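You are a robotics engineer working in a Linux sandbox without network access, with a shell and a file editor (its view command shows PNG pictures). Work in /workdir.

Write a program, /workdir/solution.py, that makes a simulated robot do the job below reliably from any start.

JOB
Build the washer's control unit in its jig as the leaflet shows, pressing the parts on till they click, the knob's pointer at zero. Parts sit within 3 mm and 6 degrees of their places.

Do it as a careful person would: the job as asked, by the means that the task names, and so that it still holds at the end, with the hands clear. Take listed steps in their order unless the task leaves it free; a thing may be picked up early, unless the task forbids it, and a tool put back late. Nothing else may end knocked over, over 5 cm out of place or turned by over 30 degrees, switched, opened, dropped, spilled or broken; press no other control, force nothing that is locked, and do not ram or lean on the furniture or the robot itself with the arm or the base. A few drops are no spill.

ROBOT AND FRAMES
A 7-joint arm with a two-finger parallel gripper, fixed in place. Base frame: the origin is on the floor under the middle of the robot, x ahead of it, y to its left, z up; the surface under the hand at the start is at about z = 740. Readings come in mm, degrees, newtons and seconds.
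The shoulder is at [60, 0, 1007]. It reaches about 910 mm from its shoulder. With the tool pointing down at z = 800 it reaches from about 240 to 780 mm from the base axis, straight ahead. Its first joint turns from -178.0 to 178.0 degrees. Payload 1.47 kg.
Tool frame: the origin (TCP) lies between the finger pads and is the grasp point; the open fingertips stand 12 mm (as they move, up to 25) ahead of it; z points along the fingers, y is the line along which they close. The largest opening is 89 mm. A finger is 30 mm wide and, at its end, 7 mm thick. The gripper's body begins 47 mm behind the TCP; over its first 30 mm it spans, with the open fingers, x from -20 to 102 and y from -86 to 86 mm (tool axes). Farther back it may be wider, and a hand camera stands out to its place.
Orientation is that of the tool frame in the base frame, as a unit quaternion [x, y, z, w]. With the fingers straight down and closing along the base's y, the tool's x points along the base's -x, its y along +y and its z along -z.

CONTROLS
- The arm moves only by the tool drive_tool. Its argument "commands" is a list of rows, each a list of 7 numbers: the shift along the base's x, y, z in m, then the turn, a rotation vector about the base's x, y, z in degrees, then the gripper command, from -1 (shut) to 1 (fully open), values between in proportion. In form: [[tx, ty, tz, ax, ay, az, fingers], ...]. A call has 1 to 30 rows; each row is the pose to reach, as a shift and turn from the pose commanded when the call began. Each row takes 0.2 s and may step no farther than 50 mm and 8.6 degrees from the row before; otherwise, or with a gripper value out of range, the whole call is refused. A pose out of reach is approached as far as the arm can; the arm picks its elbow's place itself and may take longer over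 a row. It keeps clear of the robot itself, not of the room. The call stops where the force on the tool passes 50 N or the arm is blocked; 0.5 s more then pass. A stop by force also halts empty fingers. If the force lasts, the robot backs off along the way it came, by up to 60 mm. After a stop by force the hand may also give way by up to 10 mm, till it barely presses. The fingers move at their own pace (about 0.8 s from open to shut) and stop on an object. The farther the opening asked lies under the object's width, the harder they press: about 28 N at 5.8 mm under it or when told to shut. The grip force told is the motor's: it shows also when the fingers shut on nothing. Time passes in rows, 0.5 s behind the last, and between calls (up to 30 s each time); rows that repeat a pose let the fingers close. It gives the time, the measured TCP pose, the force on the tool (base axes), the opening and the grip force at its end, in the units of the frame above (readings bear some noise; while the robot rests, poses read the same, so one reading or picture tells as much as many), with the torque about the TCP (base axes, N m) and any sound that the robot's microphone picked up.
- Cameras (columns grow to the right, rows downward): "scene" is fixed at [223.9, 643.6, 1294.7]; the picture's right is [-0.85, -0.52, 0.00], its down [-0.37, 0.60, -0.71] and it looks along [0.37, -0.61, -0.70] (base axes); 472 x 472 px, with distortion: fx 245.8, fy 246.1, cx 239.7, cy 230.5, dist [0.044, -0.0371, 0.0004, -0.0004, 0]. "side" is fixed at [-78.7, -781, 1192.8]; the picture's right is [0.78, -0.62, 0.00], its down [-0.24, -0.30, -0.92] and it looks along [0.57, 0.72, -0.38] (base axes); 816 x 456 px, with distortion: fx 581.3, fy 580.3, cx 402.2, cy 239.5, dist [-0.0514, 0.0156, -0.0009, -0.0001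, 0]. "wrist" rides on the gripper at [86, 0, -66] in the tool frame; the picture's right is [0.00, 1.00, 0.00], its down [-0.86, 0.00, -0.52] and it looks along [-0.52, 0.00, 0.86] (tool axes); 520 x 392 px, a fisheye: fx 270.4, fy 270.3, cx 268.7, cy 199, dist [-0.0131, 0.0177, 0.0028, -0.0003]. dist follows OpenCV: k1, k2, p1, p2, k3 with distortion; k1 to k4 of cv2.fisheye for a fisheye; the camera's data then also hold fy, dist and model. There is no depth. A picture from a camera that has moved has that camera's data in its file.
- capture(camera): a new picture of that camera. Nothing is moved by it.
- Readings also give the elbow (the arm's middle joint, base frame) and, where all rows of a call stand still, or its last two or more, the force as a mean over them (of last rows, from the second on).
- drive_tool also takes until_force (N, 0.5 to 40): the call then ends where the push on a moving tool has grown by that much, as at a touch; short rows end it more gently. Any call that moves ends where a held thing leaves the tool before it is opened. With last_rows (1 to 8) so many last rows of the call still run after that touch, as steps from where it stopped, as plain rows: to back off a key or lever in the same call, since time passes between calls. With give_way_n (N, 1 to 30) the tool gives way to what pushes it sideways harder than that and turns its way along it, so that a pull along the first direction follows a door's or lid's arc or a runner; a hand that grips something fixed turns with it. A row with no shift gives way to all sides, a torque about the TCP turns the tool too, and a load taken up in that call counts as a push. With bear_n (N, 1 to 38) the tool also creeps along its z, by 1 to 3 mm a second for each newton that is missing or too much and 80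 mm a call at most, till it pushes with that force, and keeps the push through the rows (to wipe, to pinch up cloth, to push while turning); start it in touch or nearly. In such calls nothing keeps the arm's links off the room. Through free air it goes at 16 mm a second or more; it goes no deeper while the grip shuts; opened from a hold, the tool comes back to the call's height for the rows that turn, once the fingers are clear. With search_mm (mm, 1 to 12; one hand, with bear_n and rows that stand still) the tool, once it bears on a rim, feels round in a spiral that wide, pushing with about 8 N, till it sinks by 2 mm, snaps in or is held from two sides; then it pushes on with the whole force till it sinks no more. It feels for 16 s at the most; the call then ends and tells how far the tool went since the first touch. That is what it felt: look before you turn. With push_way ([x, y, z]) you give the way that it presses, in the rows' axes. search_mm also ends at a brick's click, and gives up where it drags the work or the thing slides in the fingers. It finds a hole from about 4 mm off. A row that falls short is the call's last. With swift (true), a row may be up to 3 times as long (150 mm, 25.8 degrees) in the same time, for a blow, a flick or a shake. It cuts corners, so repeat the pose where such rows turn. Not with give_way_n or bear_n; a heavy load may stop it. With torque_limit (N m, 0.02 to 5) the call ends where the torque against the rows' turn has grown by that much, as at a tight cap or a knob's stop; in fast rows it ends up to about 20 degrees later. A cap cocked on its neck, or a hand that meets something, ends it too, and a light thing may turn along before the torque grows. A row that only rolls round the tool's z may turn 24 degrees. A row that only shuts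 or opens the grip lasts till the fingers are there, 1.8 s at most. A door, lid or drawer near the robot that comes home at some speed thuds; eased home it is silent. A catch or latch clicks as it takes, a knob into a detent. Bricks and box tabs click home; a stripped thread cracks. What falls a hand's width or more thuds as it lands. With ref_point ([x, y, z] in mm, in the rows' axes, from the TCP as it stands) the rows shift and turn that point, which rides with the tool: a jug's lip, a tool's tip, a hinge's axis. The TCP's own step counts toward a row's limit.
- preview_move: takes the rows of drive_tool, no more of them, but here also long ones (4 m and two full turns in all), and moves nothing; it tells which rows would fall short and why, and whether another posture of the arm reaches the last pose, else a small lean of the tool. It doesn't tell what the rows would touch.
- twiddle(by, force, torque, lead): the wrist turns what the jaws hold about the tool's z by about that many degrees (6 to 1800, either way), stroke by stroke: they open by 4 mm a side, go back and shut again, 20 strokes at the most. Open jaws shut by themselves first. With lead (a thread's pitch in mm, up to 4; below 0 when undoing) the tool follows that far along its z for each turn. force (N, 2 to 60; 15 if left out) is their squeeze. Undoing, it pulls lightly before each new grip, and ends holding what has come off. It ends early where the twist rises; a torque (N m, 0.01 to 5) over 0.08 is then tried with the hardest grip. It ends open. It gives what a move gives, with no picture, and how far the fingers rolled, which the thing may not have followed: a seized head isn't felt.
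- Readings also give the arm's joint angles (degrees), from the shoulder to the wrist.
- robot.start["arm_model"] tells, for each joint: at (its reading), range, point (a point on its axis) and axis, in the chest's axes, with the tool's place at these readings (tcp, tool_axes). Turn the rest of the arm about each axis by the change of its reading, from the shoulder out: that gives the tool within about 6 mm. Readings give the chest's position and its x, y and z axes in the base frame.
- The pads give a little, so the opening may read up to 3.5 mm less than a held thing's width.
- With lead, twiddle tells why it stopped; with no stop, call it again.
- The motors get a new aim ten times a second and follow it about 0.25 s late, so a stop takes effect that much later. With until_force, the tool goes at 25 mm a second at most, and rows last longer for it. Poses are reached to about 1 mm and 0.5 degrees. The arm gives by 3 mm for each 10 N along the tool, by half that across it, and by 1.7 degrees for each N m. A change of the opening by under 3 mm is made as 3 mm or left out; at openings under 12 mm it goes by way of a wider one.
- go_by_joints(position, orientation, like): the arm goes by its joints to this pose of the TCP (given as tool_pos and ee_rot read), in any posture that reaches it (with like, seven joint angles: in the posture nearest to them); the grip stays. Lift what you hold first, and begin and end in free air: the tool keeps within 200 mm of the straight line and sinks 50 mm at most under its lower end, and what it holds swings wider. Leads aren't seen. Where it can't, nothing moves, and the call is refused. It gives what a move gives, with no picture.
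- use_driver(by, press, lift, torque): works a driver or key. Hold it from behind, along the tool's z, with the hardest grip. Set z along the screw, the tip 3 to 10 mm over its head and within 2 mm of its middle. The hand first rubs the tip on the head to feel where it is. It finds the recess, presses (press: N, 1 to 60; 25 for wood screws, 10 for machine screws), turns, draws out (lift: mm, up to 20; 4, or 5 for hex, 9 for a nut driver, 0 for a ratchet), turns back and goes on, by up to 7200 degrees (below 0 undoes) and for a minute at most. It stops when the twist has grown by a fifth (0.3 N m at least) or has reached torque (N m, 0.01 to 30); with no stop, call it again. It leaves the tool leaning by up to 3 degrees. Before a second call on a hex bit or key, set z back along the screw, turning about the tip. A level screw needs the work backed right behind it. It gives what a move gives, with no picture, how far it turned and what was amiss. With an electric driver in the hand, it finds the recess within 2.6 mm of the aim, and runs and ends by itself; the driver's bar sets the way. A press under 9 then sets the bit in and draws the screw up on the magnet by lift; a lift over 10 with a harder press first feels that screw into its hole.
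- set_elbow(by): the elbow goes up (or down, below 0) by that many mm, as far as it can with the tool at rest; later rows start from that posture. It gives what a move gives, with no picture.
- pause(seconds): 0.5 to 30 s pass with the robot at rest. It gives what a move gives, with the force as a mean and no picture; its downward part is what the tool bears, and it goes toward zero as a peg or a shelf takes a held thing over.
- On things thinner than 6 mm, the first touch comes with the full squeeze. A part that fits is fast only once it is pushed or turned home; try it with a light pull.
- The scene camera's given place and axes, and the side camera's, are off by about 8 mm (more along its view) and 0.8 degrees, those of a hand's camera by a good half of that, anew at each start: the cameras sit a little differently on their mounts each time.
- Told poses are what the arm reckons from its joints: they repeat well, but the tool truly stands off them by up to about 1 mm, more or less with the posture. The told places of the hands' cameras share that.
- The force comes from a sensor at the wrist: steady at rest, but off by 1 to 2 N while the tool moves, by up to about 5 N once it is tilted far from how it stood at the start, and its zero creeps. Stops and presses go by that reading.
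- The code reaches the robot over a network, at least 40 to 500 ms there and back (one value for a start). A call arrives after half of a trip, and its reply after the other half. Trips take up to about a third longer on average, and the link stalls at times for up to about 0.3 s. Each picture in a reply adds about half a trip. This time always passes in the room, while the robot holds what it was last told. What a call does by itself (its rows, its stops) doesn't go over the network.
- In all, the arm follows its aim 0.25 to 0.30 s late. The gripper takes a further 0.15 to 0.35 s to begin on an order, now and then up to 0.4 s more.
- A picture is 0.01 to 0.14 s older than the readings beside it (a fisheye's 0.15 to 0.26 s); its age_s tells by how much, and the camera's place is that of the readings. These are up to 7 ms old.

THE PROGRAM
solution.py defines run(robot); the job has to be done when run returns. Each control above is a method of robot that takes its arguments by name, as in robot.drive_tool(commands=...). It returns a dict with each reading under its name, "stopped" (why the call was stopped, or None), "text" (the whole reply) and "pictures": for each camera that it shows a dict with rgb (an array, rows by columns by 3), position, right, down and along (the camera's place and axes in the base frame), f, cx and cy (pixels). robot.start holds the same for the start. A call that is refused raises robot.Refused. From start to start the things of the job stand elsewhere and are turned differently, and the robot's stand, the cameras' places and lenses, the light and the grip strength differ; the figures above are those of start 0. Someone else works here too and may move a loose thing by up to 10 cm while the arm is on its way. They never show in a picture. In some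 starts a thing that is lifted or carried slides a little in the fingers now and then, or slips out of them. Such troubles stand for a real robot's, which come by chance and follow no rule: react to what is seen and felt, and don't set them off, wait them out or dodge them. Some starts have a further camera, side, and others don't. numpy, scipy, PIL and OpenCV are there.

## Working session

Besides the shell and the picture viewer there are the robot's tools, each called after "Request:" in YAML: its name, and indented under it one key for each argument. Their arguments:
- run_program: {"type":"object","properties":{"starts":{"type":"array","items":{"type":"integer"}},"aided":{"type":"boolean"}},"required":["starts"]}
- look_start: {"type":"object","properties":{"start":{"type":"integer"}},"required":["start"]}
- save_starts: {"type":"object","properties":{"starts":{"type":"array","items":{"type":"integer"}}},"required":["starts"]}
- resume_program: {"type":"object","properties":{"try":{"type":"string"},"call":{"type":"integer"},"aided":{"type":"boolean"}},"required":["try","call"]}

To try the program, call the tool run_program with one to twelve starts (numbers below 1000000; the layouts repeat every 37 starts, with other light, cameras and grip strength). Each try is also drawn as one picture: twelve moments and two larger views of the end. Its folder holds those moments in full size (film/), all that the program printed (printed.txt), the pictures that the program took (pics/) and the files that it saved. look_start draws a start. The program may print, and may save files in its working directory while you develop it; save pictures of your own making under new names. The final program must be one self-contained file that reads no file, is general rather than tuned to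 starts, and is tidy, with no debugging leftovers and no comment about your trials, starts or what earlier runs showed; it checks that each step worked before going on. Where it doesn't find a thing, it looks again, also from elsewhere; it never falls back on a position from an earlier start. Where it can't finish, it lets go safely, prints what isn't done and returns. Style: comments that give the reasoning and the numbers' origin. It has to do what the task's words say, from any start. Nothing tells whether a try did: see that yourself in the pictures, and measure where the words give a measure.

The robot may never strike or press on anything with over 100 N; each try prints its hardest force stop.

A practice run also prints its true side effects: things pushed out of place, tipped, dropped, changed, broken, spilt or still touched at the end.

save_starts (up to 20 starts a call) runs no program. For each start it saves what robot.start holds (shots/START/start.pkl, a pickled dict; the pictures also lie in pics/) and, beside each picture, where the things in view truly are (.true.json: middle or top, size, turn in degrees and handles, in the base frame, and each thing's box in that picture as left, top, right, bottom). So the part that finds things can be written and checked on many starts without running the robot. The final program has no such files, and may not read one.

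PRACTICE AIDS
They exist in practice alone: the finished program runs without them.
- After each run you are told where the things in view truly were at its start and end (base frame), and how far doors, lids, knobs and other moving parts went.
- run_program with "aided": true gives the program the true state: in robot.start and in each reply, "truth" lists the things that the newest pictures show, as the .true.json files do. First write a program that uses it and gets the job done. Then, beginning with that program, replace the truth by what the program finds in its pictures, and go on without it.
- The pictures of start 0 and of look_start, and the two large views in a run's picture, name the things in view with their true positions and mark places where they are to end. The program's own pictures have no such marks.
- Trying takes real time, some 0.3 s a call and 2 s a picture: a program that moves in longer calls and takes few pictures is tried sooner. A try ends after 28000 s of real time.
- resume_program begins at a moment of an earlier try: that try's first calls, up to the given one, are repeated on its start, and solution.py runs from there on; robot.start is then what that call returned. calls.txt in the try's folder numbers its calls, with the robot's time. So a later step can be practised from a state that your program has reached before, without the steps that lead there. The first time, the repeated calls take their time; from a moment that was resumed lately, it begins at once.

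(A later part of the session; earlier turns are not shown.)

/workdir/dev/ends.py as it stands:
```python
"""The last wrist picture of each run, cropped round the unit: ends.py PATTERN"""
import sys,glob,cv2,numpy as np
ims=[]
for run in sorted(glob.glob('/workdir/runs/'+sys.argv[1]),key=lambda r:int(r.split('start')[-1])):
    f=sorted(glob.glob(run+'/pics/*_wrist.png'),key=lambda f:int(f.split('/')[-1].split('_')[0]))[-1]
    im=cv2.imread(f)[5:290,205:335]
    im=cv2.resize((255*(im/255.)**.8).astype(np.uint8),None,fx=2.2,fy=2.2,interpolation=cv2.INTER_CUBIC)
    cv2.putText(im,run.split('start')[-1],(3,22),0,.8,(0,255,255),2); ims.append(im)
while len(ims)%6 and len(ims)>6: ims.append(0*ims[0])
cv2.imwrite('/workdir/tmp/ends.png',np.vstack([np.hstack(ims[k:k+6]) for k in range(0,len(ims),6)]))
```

Request:
run_program:
  starts: [27,28,29,30,31,32,33,34,35,36]
  aided: false

```text
start 27: the program ran to its end; ended at 1052 s after 611 calls; force stops 0; side effects: none; picture: runs/037_start27/film.png
truly, at the start (base frame, mm): unit housing middle [97.0, 508.0, 748.0], turned -34.0 degrees; circuit board middle [174.0, 619.0, 750.0], turned 139.0 degrees; purple capacitor middle [272.0, 261.0, 749.0], turned -4.0 degrees; selector switch middle [807.0, 176.0, 751.0], turned 163.0 degrees; display module middle [594.0, 198.0, 748.0], turned 120.0 degrees; buzzer middle [436.0, 206.0, 748.0], turned -15.0 degrees; relay middle [307.0, 298.0, 748.0], turned 24.0 degrees; relay middle [557.0, 383.0, 748.0], turned 89.0 degrees; relay middle [722.0, 365.0, 748.0], turned 172.0 degrees; fascia middle [319.0, 696.0, 753.0], turned -47.0 degrees; display bezel middle [544.0, 127.0, 744.0], turned -165.0 degrees; dial ring middle [709.0, 133.0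, 744.0], turned 148.0 degrees; programme knob middle [655.0, 391.0, 752.0], turned 78.0 degrees; red button cap middle [772.0, 394.0, 746.0], turned -151.0 degrees; grey button cap middle [522.0, 470.0, 746.0], turned -150.0 degrees; grey button cap middle [651.0, 218.0, 746.0], turned 73.0 degrees
truly, at the end (base frame, mm): unit housing middle [429.0, 357.0, 759.0], turned -45.0 degrees; circuit board middle [436.0, 350.0, 767.0], turned -45.0 degrees; purple capacitor middle [359.0, 427.0, 768.0], turned -63.0 degrees; selector switch middle [384.0, 403.0, 777.0], turned -135.0 degrees; display module middle [436.0, 350.0, 768.0], turned 135.0 degrees; buzzer middle [463.0, 323.0, 767.0], turned 105.0 degrees; relay middle [497.0, 289.0, 768.0], turned 135.0 degrees; relay middle [480.0, 306.0, 768.0], turned -46.0 degrees; relay middle [514.0, 272.0, 768.0], turned -45.0 degrees; fascia middle [436.0, 350.0, 776.0], turned -45.0 degrees; display bezel middle [436.0, 350.0, 787.0], turned -45.0 degrees; dial ring middle [384.0, 402.0, 787.0], turned 20.0 degrees; programme knob middle [384.0, 403.0, 795.0], turned -44.0 degrees; red button cap middle [355.0, 431.0, 788.0], turned 59.0 degrees; grey button cap middle [468.0, 317.0, 788.0], turned -76.0 degrees; grey button cap middle [484.0, 302.0, 788.0], turned -152.0 degrees

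start 28: the program ran to its end; ended at 885 s after 534 calls; force stops 0; side effects: none; picture: runs/037_start28/film.png
truly, at the start (base frame, mm): unit housing middle [116.0, 404.0, 748.0], turned -23.0 degrees; circuit board middle [147.0, 543.0, 750.0], turned -45.0 degrees; purple capacitor middle [601.0, 190.0, 749.0], turned -85.0 degrees; selector switch middle [755.0, -49.0, 751.0], turned -50.0 degrees; display module middle [531.0, 189.0, 748.0], turned 99.0 degrees; buzzer middle [662.0, 108.0, 748.0], turned -45.0 degrees; relay middle [539.0, 253.0, 748.0], turned 150.0 degrees; relay middle [512.0, 357.0, 748.0], turned 172.0 degrees; relay middle [353.0, 180.0, 748.0], turned 153.0 degrees; fascia middle [266.0, 639.0, 753.0], turned -68.0 degrees; display bezel middle [669.0, 38.0, 744.0], turned 44.0 degrees; dial ring middle [466.0, 475.0, 744.0], turned 136.0 degrees; programme knob middle [594.0, 333.0, 752.0], turned 22.0 degrees; red button cap middle [276.0, 282.0, 746.0], turned -12.0 degrees; grey button cap middle [831.0, 45.0, 746.0], turned -31.0 degrees; grey button cap middle [687.0, 320.0, 746.0], turned 22.0 degrees
truly, at the end (base frame, mm): unit housing middle [357.0, 358.0, 759.0], turned -45.0 degrees; circuit board middle [364.0, 351.0, 767.0], turned -45.0 degrees; purple capacitor middle [288.0, 428.0, 768.0], turned -146.0 degrees; selector switch middle [312.0, 403.0, 777.0], turned 45.0 degrees; display module middle [364.0, 351.0, 768.0], turned 135.0 degrees; buzzer middle [391.0, 324.0, 767.0], turned 90.0 degrees; relay middle [425.0, 290.0, 768.0], turned -46.0 degrees; relay middle [408.0, 307.0, 768.0], turned -45.0 degrees; relay middle [442.0, 273.0, 768.0], turned -45.0 degrees; fascia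 middle [364.0, 351.0, 776.0], turned -45.0 degrees; display bezel middle [364.0, 351.0, 787.0], turned 135.0 degrees; dial ring middle [312.0, 403.0, 787.0], turned 46.0 degrees; programme knob middle [312.0, 403.0, 795.0], turned -45.0 degrees; red button cap middle [284.0, 431.0, 788.0], turned 123.0 degrees; grey button cap middle [428.0, 287.0, 788.0], turned -44.0 degrees; grey button cap middle [412.0, 302.0, 788.0], turned -177.0 degrees

start 29: the program ran to its end; ended at 1334 s after 701 calls; force stops 0; side effects: none; picture: runs/037_start29/film.png
truly, at the start (base frame, mm): unit housing middle [95.0, 509.0, 748.0], turned 127.0 degrees; circuit board middle [127.0, 629.0, 750.0], turned -40.0 degrees; purple capacitor middle [299.0, 353.0, 749.0], turned 43.0 degrees; selector switch middle [573.0, 198.0, 751.0], turned 27.0 degrees; display module middle [587.0, 11.0, 748.0], turned 120.0 degrees; buzzer middle [308.0, 219.0, 748.0], turned 18.0 degrees; relay middle [797.0, 160.0, 748.0], turned 114.0 degrees; relay middle [434.0, 493.0, 748.0], turned 42.0 degrees; relay middle [734.0, 150.0, 748.0], turned -99.0 degrees; fascia middle [288.0, 732.0, 753.0], turned 149.0 degrees; display bezel middle [671.0, -16.0, 744.0], turned -11.0 degrees; dial ring middle [617.0, 72.0, 744.0], turned -122.0 degrees; programme knob middle [553.0, 428.0, 752.0], turned 147.0 degrees; red button cap middle [707.0, 354.0, 746.0], turned -27.0 degrees; grey button cap middle [826.0, 264.0, 746.0], turned -141.0 degrees; grey button cap middle [600.0, 471.0, 746.0], turned 57.0 degrees
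truly, at the end (base frame, mm): unit housing middle [393.0, 393.0, 759.0], turned -45.0 degrees; circuit board middle [400.0, 386.0, 767.0], turned -45.0 degrees; purple capacitor middle [323.0, 463.0, 768.0], turned -61.0 degrees; selector switch middle [348.0, 438.0, 777.0], turned -136.0 degrees; display module middle [400.0, 386.0, 768.0], turned 135.0 degrees; buzzer middle [427.0, 359.0, 767.0], turned 138.0 degrees; relay middle [477.0, 308.0, 768.0], turned 135.0 degrees; relay middle [444.0, 342.0, 768.0], turned 135.0 degrees; relay middle [461.0, 325.0, 768.0], turned 136.0 degrees; fascia middle [400.0, 386.0, 776.0], turned -45.0 degrees; display bezel middle [400.0, 386.0, 787.0], turned 135.0 degrees; dial ring middle [348.0, 438.0, 787.0], turned 179.0 degrees; programme knob middle [348.0, 438.0, 795.0], turned -45.0 degrees; red button cap middle [319.0, 466.0, 788.0], turned -63.0 degrees; grey button cap middle [464.0, 322.0, 788.0], turned -138.0 degrees; grey button cap middle [432.0, 353.0, 788.0], turned -21.0 degrees

start 30: the program ran to its end; ended at 978 s after 516 calls; force stops 0; side effects: none; picture: runs/037_start30/film.png
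truly, at the start (base frame, mm): unit housing middle [307.0, 434.0, 748.0], turned 85.0 degrees; circuit board middle [417.0, 443.0, 750.0], turned -84.0 degrees; purple capacitor middle [561.0, 188.0, 749.0], turned -170.0 degrees; selector switch middle [477.0, -75.0, 751.0], turned -31.0 degrees; display module middle [316.0, 139.0, 748.0], turned 20.0 degrees; buzzer middle [315.0, -2.0, 748.0], turned 14.0 degrees; relay middle [581.0, -271.0, 748.0], turned -69.0 degrees; relay middle [649.0, 123.0, 748.0], turned -108.0 degrees; relay middle [326.0, -259.0, 748.0], turned -85.0 degrees; fascia middle [681.0, 471.0, 753.0], turned -17.0 degrees; display bezel middle [611.0, -129.0, 744.0], turned 161.0 degrees; dial ring middle [285.0, -81.0, 744.0], turned 153.0 degrees; programme knob middle [507.0, -216.0, 752.0], turned 111.0 degrees; red button cap middle [371.0, -108.0, 746.0], turned -171.0 degrees; grey button cap middle [602.0, -34.0, 746.0], turned -115.0 degrees; grey button cap middle [548.0, -343.0, 746.0], turned 112.0 degrees
truly, at the end (base frame, mm): unit housing middle [455.0, 150.0, 759.0], turned -90.0 degrees; circuit board middle [455.0, 141.0, 767.0], turned -90.0 degrees; purple capacitor middle [455.0, 250.0, 768.0], turned 100.0 degrees; selector switch middle [455.0, 215.0, 777.0], turned -179.0 degrees; display module middle [455.0, 141.0, 768.0], turned 91.0 degrees; buzzer middle [455.0, 103.0, 767.0], turned -167.0 degrees; relay middle [455.0, 55.0, 768.0], turned 91.0 degrees; relay middle [455.0, 79.0, 768.0], turned 90.0 degrees; relay middle [455.0, 31.0, 768.0], turned 91.0 degrees; fascia middle [455.0, 140.0, 776.0], turned -90.0 degrees; display bezel middle [455.0, 140.0, 787.0], turned -90.0 degrees; dial ring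 middle [454.0, 214.0, 787.0], turned 76.0 degrees; programme knob middle [455.0, 215.0, 795.0], turned -90.0 degrees; red button cap middle [454.0, 254.0, 788.0], turned 115.0 degrees; grey button cap middle [455.0, 94.0, 788.0], turned -24.0 degrees; grey button cap middle [455.0, 50.0, 788.0], turned -37.0 degrees

start 31: the program ran to its end; ended at 888 s after 537 calls; force stops 0; side effects: none; picture: runs/037_start31/film.png
truly, at the start (base frame, mm): unit housing middle [-10.0, 531.0, 748.0], turned -49.0 degrees; circuit board middle [76.0, 620.0, 750.0], turned -43.0 degrees; purple capacitor middle [615.0, 230.0, 749.0], turned -164.0 degrees; selector switch middle [753.0, 178.0, 751.0], turned -145.0 degrees; display module middle [600.0, 173.0, 748.0], turned -121.0 degrees; buzzer middle [441.0, 278.0, 748.0], turned -101.0 degrees; relay middle [541.0, 270.0, 748.0], turned -86.0 degrees; relay middle [375.0, 490.0, 748.0], turned -118.0 degrees; relay middle [295.0, 279.0, 748.0], turned 127.0 degrees; fascia middle [77.0, 782.0, 753.0], turned -49.0 degrees; display bezel middle [462.0, 455.0, 744.0], turned 136.0 degrees; dial ring middle [410.0, 201.0, 744.0], turned -41.0 degrees; programme knob middle [348.0, 140.0, 752.0], turned 74.0 degrees; red button cap middle [600.0, 274.0, 746.0], turned 7.0 degrees; grey button cap middle [616.0, 34.0, 746.0], turned 92.0 degrees; grey button cap middle [457.0, 107.0, 746.0], turned -172.0 degrees
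truly, at the end (base frame, mm): unit housing middle [287.0, 428.0, 759.0], turned -45.0 degrees; circuit board middle [294.0, 421.0, 767.0], turned -45.0 degrees; purple capacitor middle [217.0, 499.0, 768.0], turned 121.0 degrees; selector switch middle [242.0, 474.0, 777.0], turned -135.0 degrees; display module middle [294.0, 421.0, 768.0], turned -45.0 degrees; buzzer middle [321.0, 394.0, 767.0], turned 34.0 degrees; relay middle [371.0, 343.0, 768.0], turned 134.0 degrees; relay middle [354.0, 360.0, 768.0], turned -45.0 degrees; relay middle [337.0, 377.0, 768.0], turned -45.0 degrees; fascia middle [294.0, 421.0, 776.0], turned -45.0 degrees; display bezel middle [294.0, 421.0, 787.0], turned 135.0 degrees; dial ring middle [241.0, 474.0, 787.0], turned -130.0 degrees; programme knob middle [242.0, 474.0, 795.0], turned -45.0 degrees; red button cap middle [213.0, 502.0, 788.0], turned -53.0 degrees; grey button cap middle [357.0, 358.0, 788.0], turned -134.0 degrees; grey button cap middle [342.0, 373.0, 788.0], turned -37.0 degrees

start 32: the program ran to its end; ended at 840 s after 503 calls; force stops 0; side effects: none; picture: runs/037_start32/film.png
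truly, at the start (base frame, mm): unit housing middle [334.0, 538.0, 748.0], turned -97.0 degrees; circuit board middle [502.0, 436.0, 750.0], turned -81.0 degrees; purple capacitor middle [624.0, 20.0, 749.0], turned -60.0 degrees; selector switch middle [325.0, 11.0, 751.0], turned -5.0 degrees; display module middle [725.0, -197.0, 748.0], turned 129.0 degrees; buzzer middle [395.0, -156.0, 748.0], turned -90.0 degrees; relay middle [254.0, 214.0, 748.0], turned -124.0 degrees; relay middle [592.0, -54.0, 748.0], turned -53.0 degrees; relay middle [370.0, -114.0, 748.0], turned 11.0 degrees; fascia middle [329.0, 230.0, 753.0], turned 83.0 degrees; display bezel middle [321.0, -60.0, 744.0], turned -77.0 degrees; dial ring middle [575.0, -134.0, 744.0], turned 152.0 degrees; programme knob middle [579.0, 88.0, 752.0], turned -57.0 degrees; red button cap middle [542.0, -50.0, 746.0], turned -29.0 degrees; grey button cap middle [487.0, -129.0, 746.0], turned -6.0 degrees; grey button cap middle [548.0, 37.0, 746.0], turned -18.0 degrees
truly, at the end (base frame, mm): unit housing middle [455.0, 149.0, 759.0], turned -90.0 degrees; circuit board middle [455.0, 139.0, 767.0], turned -90.0 degrees; purple capacitor middle [455.0, 248.0, 768.0], turned -168.0 degrees; selector switch middle [455.0, 213.0, 777.0], turned 180.0 degrees; display module middle [455.0, 139.0, 768.0], turned -90.0 degrees; buzzer middle [455.0, 101.0, 767.0], turned 105.0 degrees; relay middle [455.0, 77.0, 768.0], turned -90.0 degrees; relay middle [455.0, 29.0, 768.0], turned 90.0 degrees; relay middle [455.0, 53.0, 768.0], turned 90.0 degrees; fascia middle [455.0, 140.0, 776.0], turned -90.0 degrees; display bezel middle [455.0, 140.0, 787.0], turned -90.0 degrees; dial ring middle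 [455.0, 214.0, 787.0], turned 153.0 degrees; programme knob middle [455.0, 213.0, 795.0], turned -90.0 degrees; red button cap middle [454.0, 254.0, 788.0], turned -29.0 degrees; grey button cap middle [455.0, 72.0, 788.0], turned -170.0 degrees; grey button cap middle [455.0, 94.0, 788.0], turned 57.0 degrees

start 33: the program ran to its end; ended at 1040 s after 574 calls; force stops 0; side effects: none; picture: runs/037_start33/film.png
truly, at the start (base frame, mm): unit housing middle [341.0, 381.0, 748.0], turned 87.0 degrees; circuit board middle [435.0, 388.0, 750.0], turned 83.0 degrees; purple capacitor middle [564.0, -416.0, 749.0], turned 31.0 degrees; selector switch middle [400.0, -347.0, 751.0], turned -80.0 degrees; display module middle [393.0, -68.0, 748.0], turned -32.0 degrees; buzzer middle [492.0, -275.0, 748.0], turned -85.0 degrees; relay middle [321.0, -226.0, 748.0], turned -160.0 degrees; relay middle [410.0, -462.0, 748.0], turned -72.0 degrees; relay middle [568.0, -202.0, 748.0], turned 37.0 degrees; fascia middle [653.0, 343.0, 753.0], turned -105.0 degrees; display bezel middle [634.0, -273.0, 744.0], turned -149.0 degrees; dial ring middle [438.0, -210.0, 744.0], turned 8.0 degrees; programme knob middle [328.0, 114.0, 752.0], turned -47.0 degrees; red button cap middle [524.0, -277.0, 746.0], turned 168.0 degrees; grey button cap middle [602.0, -99.0, 746.0], turned 40.0 degrees; grey button cap middle [585.0, -144.0, 746.0], turned 159.0 degrees
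truly, at the end (base frame, mm): unit housing middle [505.0, 50.0, 759.0], turned -90.0 degrees; circuit board middle [506.0, 40.0, 767.0], turned -90.0 degrees; purple capacitor middle [506.0, 149.0, 768.0], turned -59.0 degrees; selector switch middle [506.0, 114.0, 777.0], turned 1.0 degrees; display module middle [506.0, 40.0, 768.0], turned 90.0 degrees; buzzer middle [506.0, 2.0, 767.0], turned 20.0 degrees; relay middle [506.0, -46.0, 768.0], turned 90.0 degrees; relay middle [506.0, -70.0, 768.0], turned 90.0 degrees; relay middle [506.0, -22.0, 768.0], turned -89.0 degrees; fascia middle [505.0, 41.0, 776.0], turned -90.0 degrees; display bezel middle [505.0, 41.0, 787.0], turned -90.0 degrees; dial ring middle [505.0, 115.0, 787.0], turned -69.0 degrees; programme knob middle [506.0, 114.0, 795.0], turned -90.0 degrees; red button cap middle [505.0, 155.0, 788.0], turned 78.0 degrees; grey button cap middle [505.0, -5.0, 788.0], turned 130.0 degrees; grey button cap middle [505.0, -27.0, 788.0], turned -6.0 degrees

start 34: the program ran to its end; ended at 1373 s after 721 calls; force stops 0; side effects: none; picture: runs/037_start34/film.png
truly, at the start (base frame, mm): unit housing middle [372.0, 420.0, 748.0], turned 85.0 degrees; circuit board middle [491.0, 462.0, 750.0], turned -94.0 degrees; purple capacitor middle [623.0, -132.0, 749.0], turned -47.0 degrees; selector switch middle [729.0, -213.0, 751.0], turned -51.0 degrees; display module middle [447.0, -231.0, 748.0], turned -91.0 degrees; buzzer middle [373.0, 44.0, 748.0], turned -47.0 degrees; relay middle [641.0, 27.0, 748.0], turned -123.0 degrees; relay middle [544.0, -299.0, 748.0], turned 126.0 degrees; relay middle [378.0, -120.0, 748.0], turned -102.0 degrees; fascia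 middle [667.0, 534.0, 753.0], turned -94.0 degrees; display bezel middle [424.0, -303.0, 744.0], turned -179.0 degrees; dial ring middle [445.0, -112.0, 744.0], turned 78.0 degrees; programme knob middle [533.0, -114.0, 752.0], turned -130.0 degrees; red button cap middle [346.0, 111.0, 746.0], turned -147.0 degrees; grey button cap middle [387.0, -26.0, 746.0], turned 84.0 degrees; grey button cap middle [598.0, -15.0, 746.0], turned -128.0 degrees
truly, at the end (base frame, mm): unit housing middle [505.0, 150.0, 759.0], turned -90.0 degrees; circuit board middle [505.0, 140.0, 767.0], turned -90.0 degrees; purple capacitor middle [506.0, 249.0, 768.0], turned 74.0 degrees; selector switch middle [506.0, 214.0, 777.0], turned 90.0 degrees; display module middle [505.0, 140.0, 768.0], turned -90.0 degrees; buzzer middle [505.0, 102.0, 767.0], turned 43.0 degrees; relay middle [505.0, 78.0, 768.0], turned 90.0 degrees; relay middle [505.0, 30.0, 768.0], turned -90.0 degrees; relay middle [505.0, 54.0, 768.0], turned -91.0 degrees; fascia middle [505.0, 140.0, 776.0], turned -90.0 degrees; display bezel middle [505.0, 140.0, 787.0], turned -90.0 degrees; dial ring middle [505.0, 214.0, 787.0], turned 76.0 degrees; programme knob middle [506.0, 214.0, 795.0], turned -91.0 degrees; red button cap middle [505.0, 254.0, 788.0], turned 49.0 degrees; grey button cap middle [505.0, 50.0, 788.0], turned -108.0 degrees; grey button cap middle [505.0, 72.0, 788.0], turned 37.0 degrees

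start 35: the program ran to its end; ended at 832 s after 498 calls; force stops 0; side effects: none; picture: runs/037_start35/film.png
truly, at the start (base frame, mm): unit housing middle [3.0, 539.0, 748.0], turned -51.0 degrees; circuit board middle [111.0, 583.0, 750.0], turned -43.0 degrees; purple capacitor middle [269.0, 267.0, 749.0], turned 169.0 degrees; selector switch middle [422.0, 131.0, 751.0], turned -2.0 degrees; display module middle [215.0, 297.0, 748.0], turned -146.0 degrees; buzzer middle [458.0, 171.0, 748.0], turned 163.0 degrees; relay middle [631.0, -2.0, 748.0], turned 45.0 degrees; relay middle [530.0, 72.0, 748.0], turned 120.0 degrees; relay middle [601.0, 112.0, 748.0], turned -94.0 degrees; fascia middle [193.0, 690.0, 753.0], turned -22.0 degrees; display bezel middle [733.0, 119.0, 744.0], turned 22.0 degrees; dial ring middle [354.0, 557.0, 744.0], turned -102.0 degrees; programme knob middle [516.0, 339.0, 752.0], turned -115.0 degrees; red button cap middle [504.0, 163.0, 746.0], turned 145.0 degrees; grey button cap middle [562.0, 97.0, 746.0], turned 99.0 degrees; grey button cap middle [600.0, 186.0, 746.0], turned -58.0 degrees
truly, at the end (base frame, mm): unit housing middle [322.0, 393.0, 759.0], turned -45.0 degrees; circuit board middle [329.0, 386.0, 767.0], turned -45.0 degrees; purple capacitor middle [252.0, 464.0, 768.0], turned 64.0 degrees; selector switch middle [277.0, 439.0, 777.0], turned 134.0 degrees; display module middle [329.0, 386.0, 768.0], turned -45.0 degrees; buzzer middle [356.0, 360.0, 767.0], turned -61.0 degrees; relay middle [407.0, 309.0, 768.0], turned -45.0 degrees; relay middle [373.0, 343.0, 768.0], turned -45.0 degrees; relay middle [390.0, 326.0, 768.0], turned 135.0 degrees; fascia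 middle [329.0, 386.0, 776.0], turned -45.0 degrees; display bezel middle [329.0, 386.0, 787.0], turned 135.0 degrees; dial ring middle [277.0, 438.0, 787.0], turned 138.0 degrees; programme knob middle [277.0, 439.0, 795.0], turned -44.0 degrees; red button cap middle [248.0, 467.0, 788.0], turned 85.0 degrees; grey button cap middle [377.0, 338.0, 788.0], turned -126.0 degrees; grey button cap middle [361.0, 354.0, 788.0], turned 47.0 degrees

start 36: the program ran to its end; ended at 1016 s after 542 calls; force stops 0; side effects: none; picture: runs/037_start36/film.png
truly, at the start (base frame, mm): unit housing middle [299.0, 324.0, 748.0], turned -102.0 degrees; circuit board middle [456.0, 476.0, 750.0], turned 106.0 degrees; purple capacitor middle [586.0, -13.0, 749.0], turned -61.0 degrees; selector switch middle [408.0, -104.0, 751.0], turned -7.0 degrees; display module middle [323.0, 17.0, 748.0], turned -6.0 degrees; buzzer middle [446.0, -276.0, 748.0], turned 28.0 degrees; relay middle [313.0, -318.0, 748.0], turned -25.0 degrees; relay middle [317.0, -149.0, 748.0], turned -149.0 degrees; relay middle [645.0, -168.0, 748.0], turned 48.0 degrees; fascia middle [603.0, 453.0, 753.0], turned 95.0 degrees; display bezel middle [486.0, -125.0, 744.0], turned 37.0 degrees; dial ring middle [407.0, -342.0, 744.0], turned 103.0 degrees; programme knob middle [556.0, -155.0, 752.0], turned -177.0 degrees; red button cap middle [566.0, 83.0, 746.0], turned -109.0 degrees; grey button cap middle [271.0, 61.0, 746.0], turned 32.0 degrees; grey button cap middle [464.0, -432.0, 746.0], turned 63.0 degrees
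truly, at the end (base frame, mm): unit housing middle [455.0, 100.0, 759.0], turned -90.0 degrees; circuit board middle [455.0, 91.0, 767.0], turned -90.0 degrees; purple capacitor middle [455.0, 200.0, 768.0], turned -76.0 degrees; selector switch middle [455.0, 165.0, 777.0], turned 180.0 degrees; display module middle [455.0, 91.0, 768.0], turned 90.0 degrees; buzzer middle [455.0, 53.0, 767.0], turned -137.0 degrees; relay middle [455.0, -19.0, 768.0], turned 90.0 degrees; relay middle [455.0, 29.0, 768.0], turned 90.0 degrees; relay middle [455.0, 5.0, 768.0], turned -90.0 degrees; fascia middle [455.0, 90.0, 776.0], turned -90.0 degrees; display bezel middle [455.0, 90.0, 787.0], turned -90.0 degrees; dial ring middle [455.0, 164.0, 787.0], turned 88.0 degrees; programme knob middle [455.0, 165.0, 795.0], turned -90.0 degrees; red button cap middle [455.0, 204.0, 788.0], turned 146.0 degrees; grey button cap middle [454.0, 44.0, 788.0], turned 91.0 degrees; grey button cap middle [454.0, 0.0, 788.0], turned -86.0 degrees
```

```bash
cd /workdir; python3 dev/ends.py '037_*'; python3 -c "
import cv2; im=cv2.imread('tmp/ends.png'); cv2.imwrite('tmp/ends.png',cv2.resize(im,None,fx=.8,fy=.8,interpolation=cv2.INTER_AREA))"; wc -c runs/037_*/printed.txt | tail -11; sed -n '60,72p' runs/037_start29/calls.txt | cut -c1-220; for r in runs/037_*; do echo ${r##*/} $(grep -c -i "snap" $r/calls.txt) $(grep -c -i "left the tool" $r/calls.txt) $(grep -c -i "thud" $r/calls.txt) $(grep -c -i "pop" $r/calls.txt); done; ls runs/037_start29/ runs/037_start29/film; ls runs/037_start29/pics | head -6
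```

```text
0 runs/037_start27/printed.txt
0 runs/037_start28/printed.txt
0 runs/037_start29/printed.txt
0 runs/037_start30/printed.txt
0 runs/037_start31/printed.txt
0 runs/037_start32/printed.txt
0 runs/037_start33/printed.txt
0 runs/037_start34/printed.txt
0 runs/037_start35/printed.txt
0 runs/037_start36/printed.txt
0 total
60 111.2 s capture
61 115.7 s go_by_joints
62 117.0 s drive_tool
63 117.3 s capture
64 121.0 s go_by_joints
65 122.8 s drive_tool
66 123.2 s capture
67 125.2 s drive_tool
68 127.6 s drive_tool
69 129.8 s drive_tool
70 130.1 s capture
71 132.3 s drive_tool
72 135.9 s go_by_joints
037_start27 0 0 0 0
037_start28 0 0 0 0
037_start29 0 0 0 0
037_start30 0 0 0 0
037_start31 0 0 0 0
037_start32 0 0 0 0
037_start33 0 0 0 0
037_start34 0 0 0 0
037_start35 0 0 0 0
037_start36 0 0 0 0
runs/037_start29/:
calls.txt
film
film.png
pics
printed.txt
solution.py

runs/037_start29/film:
00_0s.png
01_34s.png
02_108s.png
03_157s.png
04_224s.png
05_314s.png
06_481s.png
07_662s.png
08_825s.png
09_964s.png
10_1192s.png
11_1334s.png
000_scene.json
000_scene.png
000_side.json
000_side.png
000_wrist.json
000_wrist.png
```

View /workdir/tmp/ends.png

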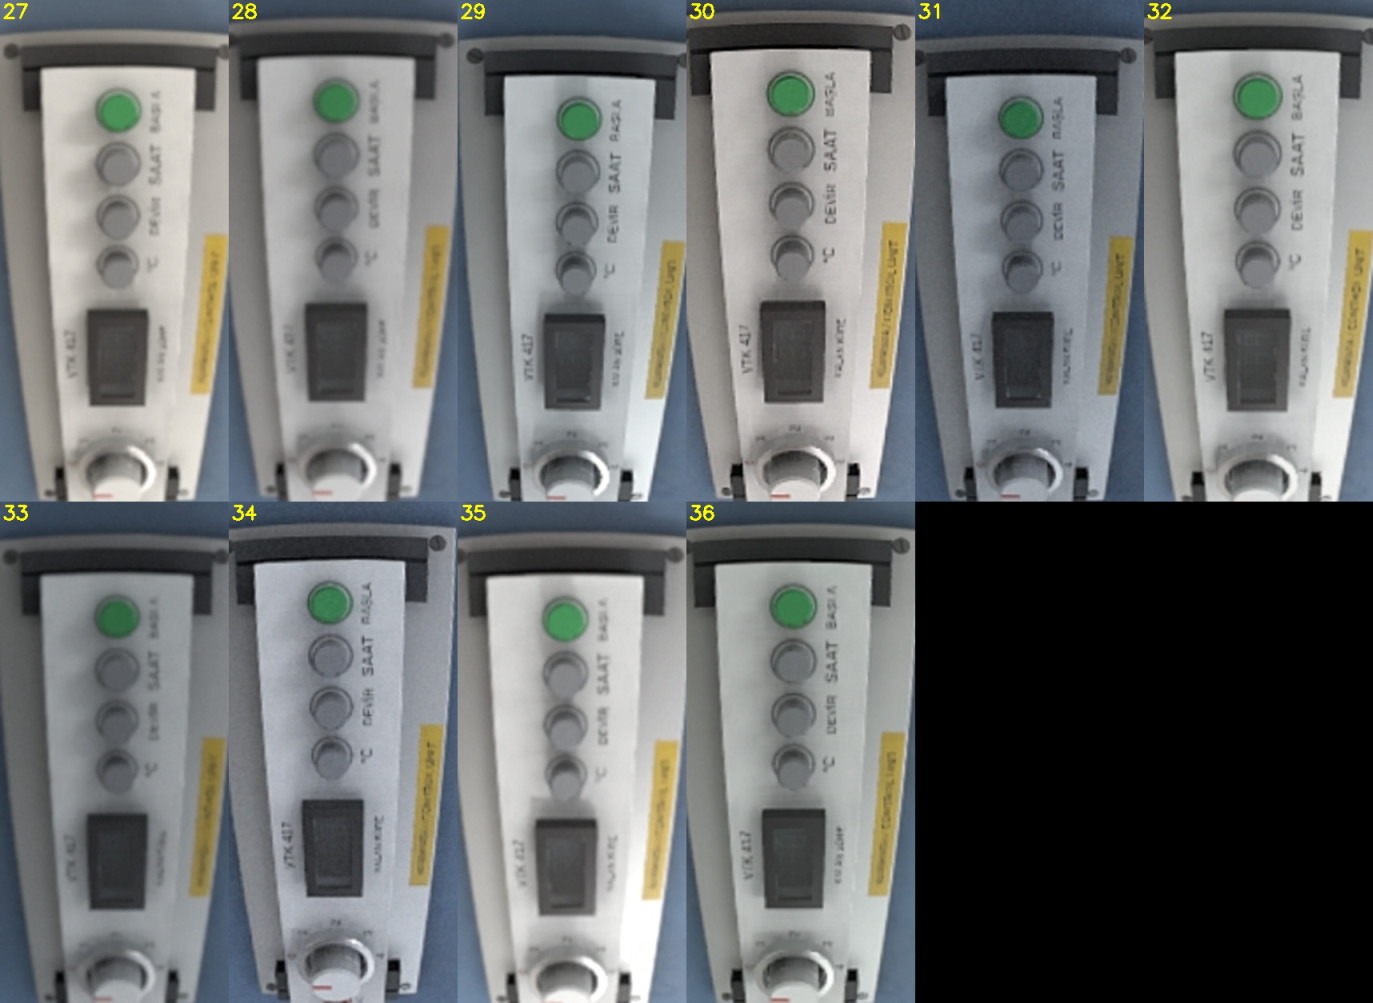

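```bash
cd /workdir && cat runs/037_start29/pics/000_wrist.json | head -c 500; echo; cat > dev/t_slips.py <<'E'
"""Finds the high look-round pictures after the survey in a run without logs, and shows the pictures before them."""
import sys,glob,json,cv2,numpy as np
rows=[]
for run in sorted(glob.glob('/workdir/runs/'+sys.argv[1])):
    F=sorted(glob.glob(run+'/pics/*_wrist.png'),key=lambda f:int(f.split('/')[-1].split('_')[0]))
    J=[json.load(open(f[:-3]+'json')) for f in F]; z=np.array([j['position'][2] for j in J])
    high=(z>1055)&(z<1085)
    first=[i for i in range(17,len(F)) if high[i] and not high[i-1]]
    print(run.split('/')[-1],len(F),[(i,F[i].split('/')[-1][:3],int(high[i:i+25].sum())) for i in first])
    for i in first:
        ims=[]
        for k in (i-4,i-3,i-2,i-1,i):
            im=cv2.resize((255*(cv2.imread(F[k])/255.)**.75).astype(np.uint8),None,fx=.55,fy=.55,interpolation=cv2.INTER_AREA)
            cv2.putText(im,run.split('start')[-1]+':'+str(k),(3,18),0,.6,(0,255,255),2); ims.append(im)
        rows.append(np.hstack(ims))
for k in range(0,len(rows),7): cv2.imwrite(f'/workdir/tmp/slips{k//7}.png',np.vstack(rows[k:k+7]))
print(len(rows))
E
python3 dev/t_slips.py '037_*'
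```

```text
{"position": [341.8, 295.7, 1074.5], "right": [-0.0004, 1.0, -0.0003], "down": [0.8567, 0.0005, 0.5159], "along": [0.5159, -0.0001, -0.8567], "f": 270.4, "cx": 268.7, "cy": 199.0, "fy": 270.3, "dist": [-0.0131, 0.0177, 0.0028, -0.0003], "model": "fisheye", "age_s": 0.202}
037_start27 120 [(21, '091', 2), (72, '410', 2)]
037_start28 101 []
037_start29 136 [(29, '136', 4), (38, '175', 2), (97, '544', 2)]
037_start30 98 []
037_start31 103 []
037_start32 96 []
037_start33 112 [(54, '300', 2)]
037_start34 140 [(31, '155', 2), (63, '367', 2)]
037_start35 95 []
037_start36 101 []
8
```

View /workdir/tmp/slips0.png

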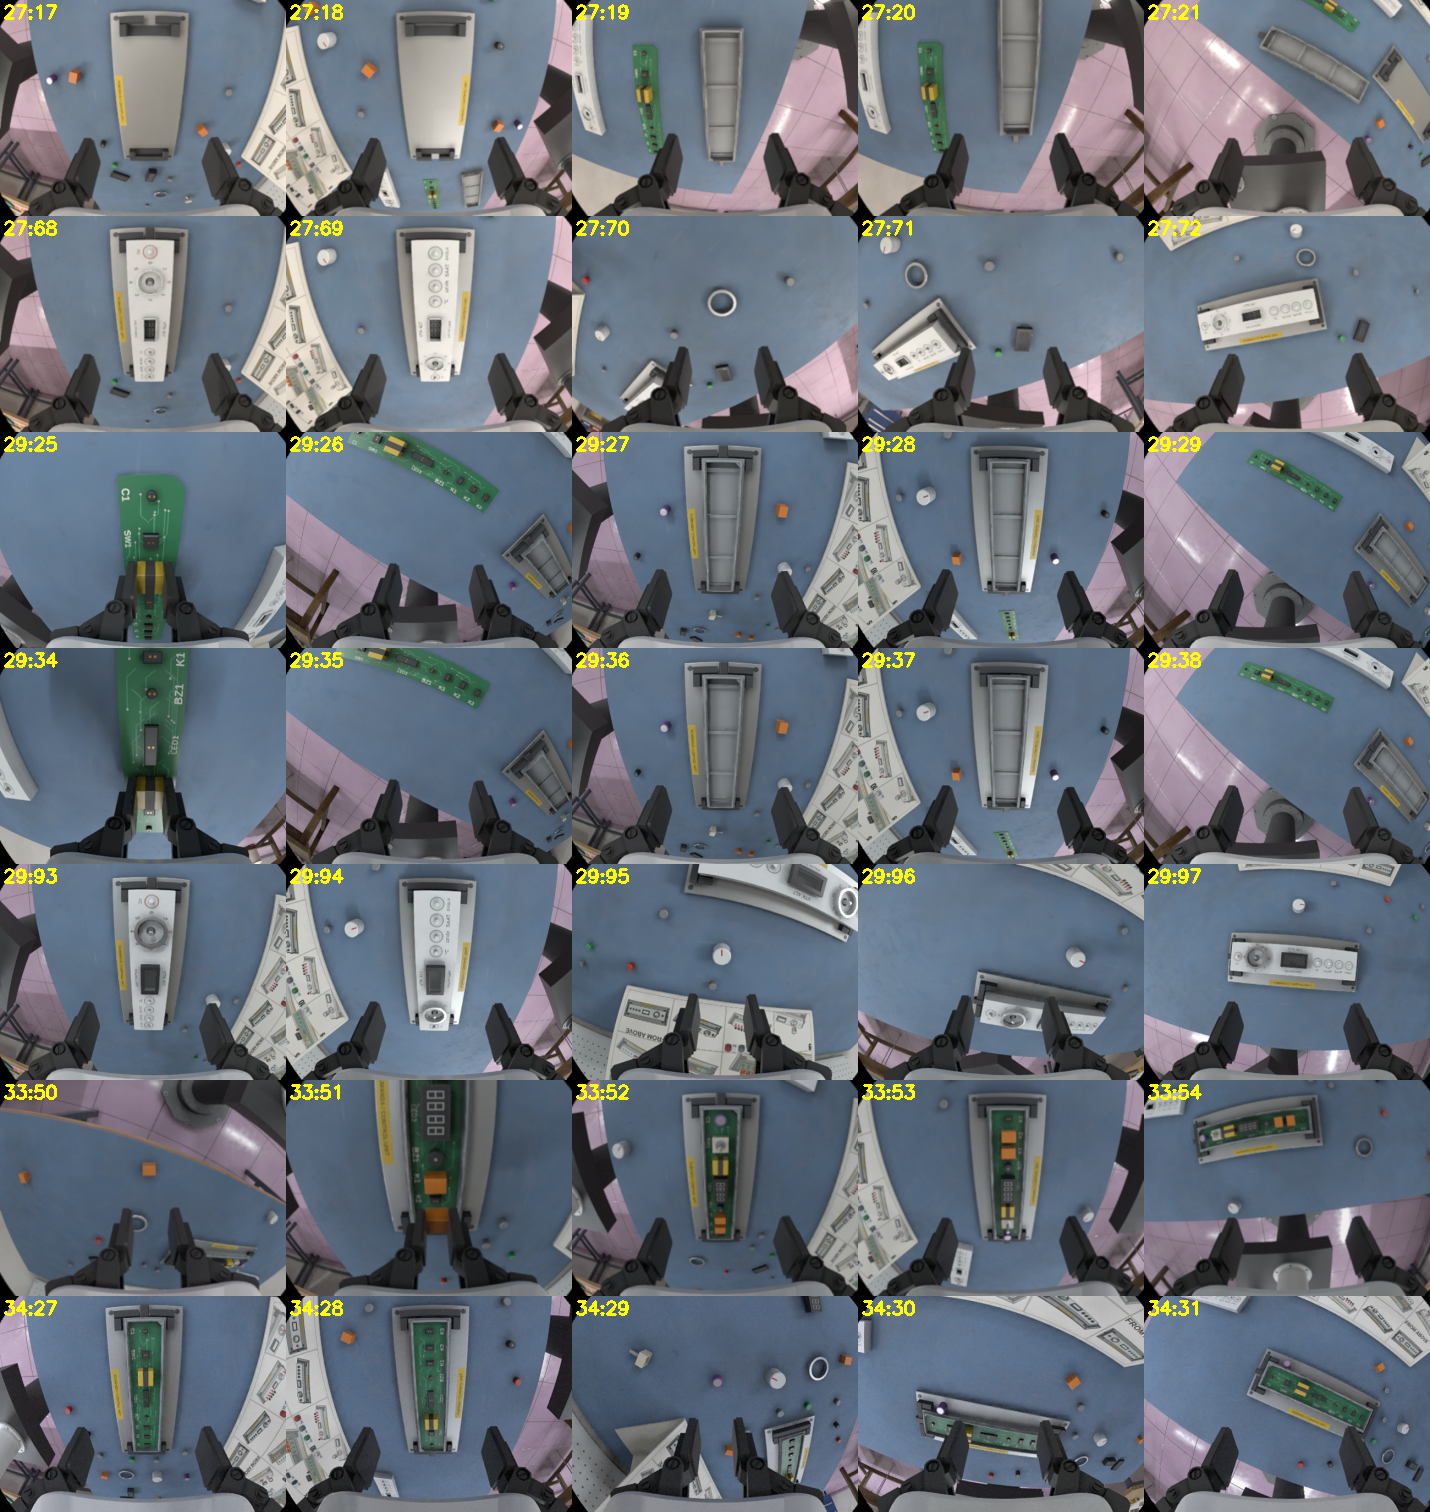

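View /workdir/tmp/slips1.png

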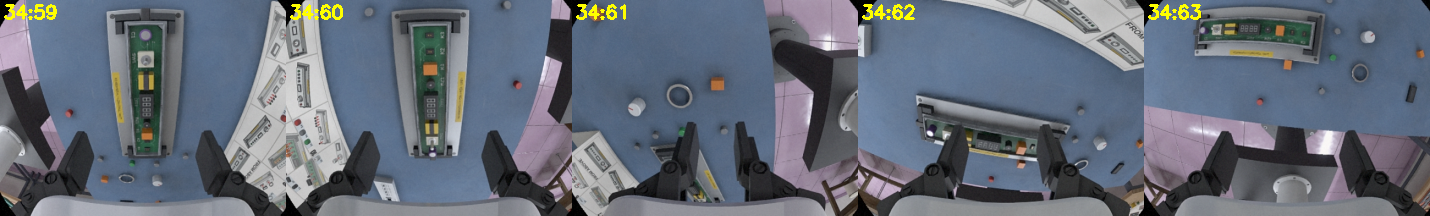

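```bash
cd /workdir && python3 - <<'E'
import glob,json,cv2,numpy as np
def pics(s): return sorted(glob.glob(f'/workdir/runs/037_start{s}/pics/*_wrist.png'),key=lambda f:int(f.split('/')[-1].split('_')[0]))
rows=[]
for s,ks in ((33,(54,55,56,57,58)),(33,(59,60,61,62,63)),(27,(19,20,22,23,24))):
    F=pics(s); ims=[]
    for k in ks:
        im=cv2.resize((255*(cv2.imread(F[k])/255.)**.75).astype(np.uint8),None,fx=.55,fy=.55,interpolation=cv2.INTER_AREA)
        cv2.putText(im,f'{s}:{k}',(3,18),0,.6,(0,255,255),2); ims.append(im)
        print(s,k,F[k].split('/')[-1],json.load(open(F[k][:-3]+'json'))['position'])
    rows.append(np.hstack(ims))
cv2.imwrite('tmp/a.png',np.vstack(rows))
E
sed -n '292,308p' runs/037_start33/calls.txt | tr '\n' ';'; echo; sed -n '74,93p' runs/037_start27/calls.txt | tr '\n' ';'; ls dev | grep -i leaf
```

```text
33 54 300_wrist.png [457.1, -44.1, 1064.4]
33 55 303_wrist.png [514.4, -50.0, 1064.5]
33 56 307_wrist.png [504.2, -81.2, 970.7]
33 57 310_wrist.png [503.6, 161.0, 970.2]
33 58 326_wrist.png [464.5, -244.4, 860.7]
33 59 330_wrist.png [612.2, -223.5, 860.9]
33 60 334_wrist.png [519.6, -106.2, 860.9]
33 61 335_wrist.png [519.5, -106.2, 861.0]
33 62 340_wrist.png [619.6, -177.2, 955.7]
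33 63 346_wrist.png [503.5, 40.2, 884.3]
27 19 079_wrist.png [209.3, 433.1, 955.8]
27 20 088_wrist.png [205.1, 435.1, 955.7]
27 22 095_wrist.png [108.3, 512.4, 1065.8]
27 23 098_wrist.png [53.1, 517.7, 956.1]
27 24 103_wrist.png [82.2, 498.1, 829.0]
292 535.7 s go_by_joints;293 537.2 s drive_tool;294 537.5 s capture;295 537.8 s capture;296 541.6 s drive_tool;297 544.3 s go_by_joints;298 545.4 s drive_tool;299 545.7 s capture;300 548.5 s drive_tool;301 550.9 s drive_tool;302 552.4 s drive_tool;303 558.4 s drive_tool;304 560.1 s drive_tool;305 560.3 s capture;306 561.9 s drive_tool;307 564.0 s drive_tool;308 565.7 s drive_tool;
74 127.8 s drive_tool;75 128.0 s capture;76 129.5 s go_by_joints;77 130.7 s drive_tool;78 130.8 s capture;79 134.2 s go_by_joints;80 135.7 s drive_tool;81 135.9 s capture;82 137.7 s drive_tool;83 140.0 s drive_tool;84 141.9 s drive_tool;85 142.1 s capture;86 144.0 s drive_tool;87 146.4 s go_by_joints;88 148.7 s drive_tool;89 148.9 s capture;90 150.5 s drive_tool;91 152.9 s drive_tool;92 154.6 s drive_tool;93 155.7 s drive_tool;t_leaf.py
t_leaf2.py
```

View /workdir/tmp/a.png

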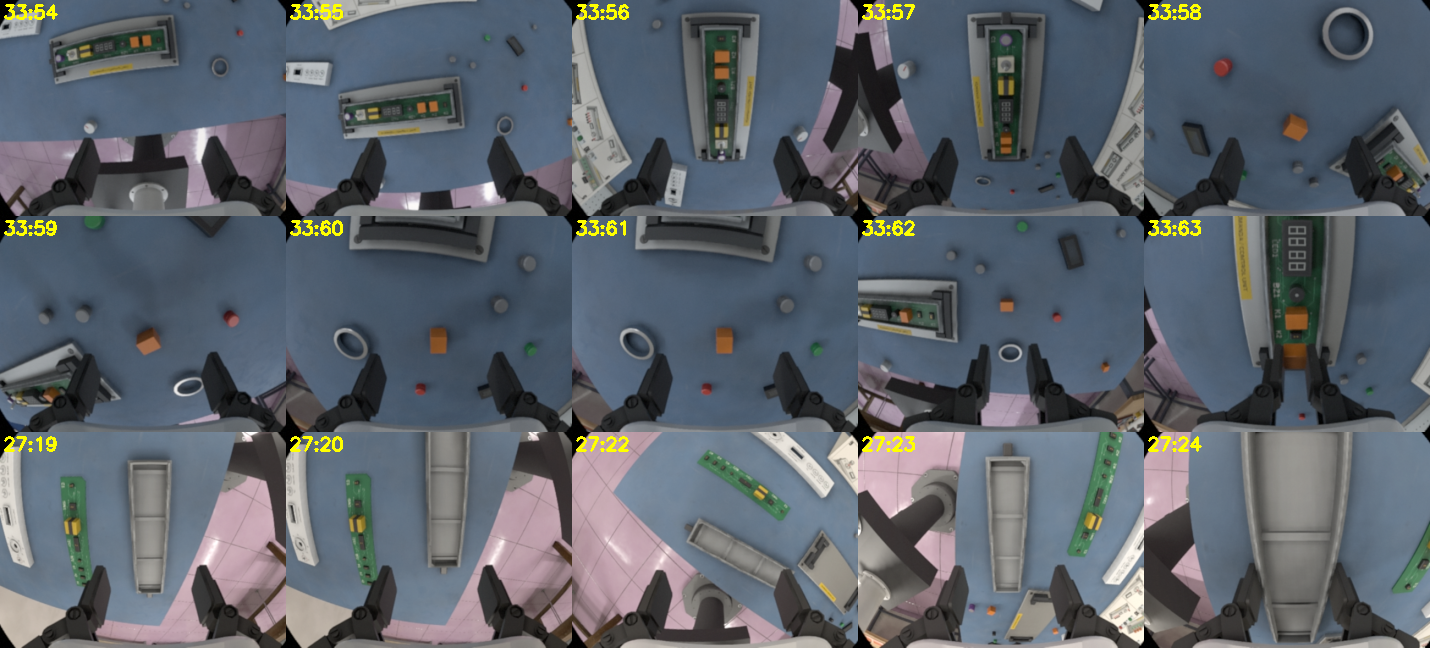

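```bash
cd /workdir
cp /tmp/solution_v28_tidy.py /workdir/dev/final_v28.py; sed -n '272,296p' runs/037_start33/calls.txt | tr '\n' ';'; head -3 runs/037_start33/calls.txt
cat > solution.py <<'E'
def run(robot):
    print(robot.start['text'])
    for _ in range(1):
        T = robot.capture(camera='wrist').get('truth') or []
        T = T['things'] if isinstance(T, dict) else T
        print([(t['name'], t['centre'], t.get('tilt')) for t in T if t['centre'][2] > 757])
E
```

```text
272 497.1 s go_by_joints;273 499.3 s drive_tool;274 500.6 s drive_tool;275 503.0 s drive_tool;276 504.5 s drive_tool;277 506.1 s drive_tool;278 508.5 s drive_tool;279 512.9 s drive_tool;280 515.5 s drive_tool;281 517.0 s drive_tool;282 518.6 s drive_tool;283 520.7 s drive_tool;284 522.2 s go_by_joints;285 523.7 s drive_tool;286 523.9 s capture;287 525.6 s drive_tool;288 528.9 s go_by_joints;289 530.5 s drive_tool;290 530.7 s capture;291 532.4 s drive_tool;292 535.7 s go_by_joints;293 537.2 s drive_tool;294 537.5 s capture;295 537.8 s capture;296 541.6 s drive_tool;1 3.4 s go_by_joints
2 4.5 s drive_tool
3 4.7 s capture
```

```bash
cd /workdir && grep capture runs/037_start33/calls.txt | sed -n '49,58p' | tr '\n' ';'; echo; sed -n '240,263p' runs/037_start33/calls.txt | tr '\n' ';'; echo; wc -l runs/037_start33/calls.txt; ls runs/037_start33/pics | grep wrist.png | sed -n '50,56p' | tr '\n' ' '
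```

```text
236 428.5 s capture;239 434.2 s capture;246 451.9 s capture;256 467.4 s capture;259 473.2 s capture;262 477.6 s capture;265 480.6 s capture;268 485.2 s capture;271 491.0 s capture;286 523.9 s capture;
240 436.3 s drive_tool;241 438.6 s drive_tool;242 440.2 s drive_tool;243 447.0 s drive_tool;244 449.9 s drive_tool;245 451.7 s drive_tool;246 451.9 s capture;247 453.4 s drive_tool;248 455.5 s drive_tool;249 457.2 s drive_tool;250 458.4 s drive_tool;251 459.7 s drive_tool;252 461.3 s drive_tool;253 463.2 s drive_tool;254 465.3 s go_by_joints;255 467.2 s drive_tool;256 467.4 s capture;257 471.8 s go_by_joints;258 473.0 s drive_tool;259 473.2 s capture;260 476.3 s go_by_joints;261 477.4 s drive_tool;262 477.6 s capture;263 479.2 s go_by_joints;
574 runs/037_start33/calls.txt
272_wrist.png 276_wrist.png 283_wrist.png 294_wrist.png 297_wrist.png 300_wrist.png 303_wrist.png 
```

Request:
resume_program:
  try: "037_start33"
  call: 252
  aided: true

```text
start 33: the program ran to its end; ended at 462 s after 1 calls; force stops 0; side effects: none; picture: runs/038_start33/film.png
truly, at the start (base frame, mm): unit housing middle [341.0, 381.0, 748.0], turned 87.0 degrees; circuit board middle [435.0, 388.0, 750.0], turned 83.0 degrees; purple capacitor middle [564.0, -416.0, 749.0], turned 31.0 degrees; selector switch middle [400.0, -347.0, 751.0], turned -80.0 degrees; display module middle [393.0, -68.0, 748.0], turned -32.0 degrees; buzzer middle [492.0, -275.0, 748.0], turned -85.0 degrees; relay middle [321.0, -226.0, 748.0], turned -160.0 degrees; relay middle [410.0, -462.0, 748.0], turned -72.0 degrees; relay middle [568.0, -202.0, 748.0], turned 37.0 degrees; fascia middle [653.0, 343.0, 753.0], turned -105.0 degrees; display bezel middle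 [634.0, -273.0, 744.0], turned -149.0 degrees; dial ring middle [438.0, -210.0, 744.0], turned 8.0 degrees; programme knob middle [328.0, 114.0, 752.0], turned -47.0 degrees; red button cap middle [524.0, -277.0, 746.0], turned 168.0 degrees; grey button cap middle [602.0, -99.0, 746.0], turned 40.0 degrees; grey button cap middle [585.0, -144.0, 746.0], turned 159.0 degrees
truly, at the end (base frame, mm): unit housing middle [504.0, 50.0, 759.0], turned -90.0 degrees; circuit board middle [504.0, 40.0, 767.0], turned -90.0 degrees; purple capacitor middle [504.0, 149.0, 768.0], turned -59.0 degrees; selector switch middle [504.0, 114.0, 777.0], turned 1.0 degrees; display module middle [504.0, 40.0, 768.0], turned 90.0 degrees; buzzer middle [504.0, 2.0, 767.0], turned 20.0 degrees; relay middle [504.0, -46.0, 769.0], turned 91.0 degrees; relay middle [410.0, -462.0, 748.0], turned -72.0 degrees; relay middle [504.0, -22.0, 768.0], turned -89.0 degrees; fascia middle [653.0, 343.0, 753.0], turned -105.0 degrees; display bezel middle [634.0, -273.0, 744.0], turned -149.0 degrees; dial ring middle [438.0, -210.0, 744.0], turned 8.0 degrees; programme knob middle [328.0, 114.0, 752.0], turned -47.0 degrees; red button cap middle [524.0, -277.0, 746.0], turned 168.0 degrees; grey button cap middle [602.0, -99.0, 746.0], turned 40.0 degrees; grey button cap middle [585.0, -144.0, 746.0], turned 159.0 degrees
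clock: 461.3
tool_pos: [501.9, -45.9, 824.5]
ee_rot: [0.703, 0.711, -0.005, -0.005]
force: [-0.5, -0.1, -0.2]
torque: [0.01, -0.08, -0.01]
grip_width: 26.8
grasp_force: 0.1
joint angles: [-4.1, 8.5, -1.8, 132.4, 0.4, 39.9, -96.8]
elbow: [155.0, -8.0, 1289.0]
joints allow a turn about the tool's z of: [280.0, -80.0]
chest position: [-0.1, 0.1, 1006.9]
chest axes: [[1.0, 0.0, 0.0], [0.0, 1.0, 0.0], [0.0, 0.0, 1.0]]
[('unit housing', [504.0, 50.0, 759.0], 0), ('circuit board', [504.0, 40.0, 767.0], 0), ('purple capacitor', [504.0, 149.0, 768.0], 0), ('selector switch', [504.0, 114.0, 777.0], 0), ('display module', [504.0, 40.0, 768.0], 0), ('buzzer', [504.0, 2.0, 767.0], 0), ('relay', [504.0, -46.0, 769.0], 0), ('relay', [504.0, -22.0, 768.0], 0)]
```

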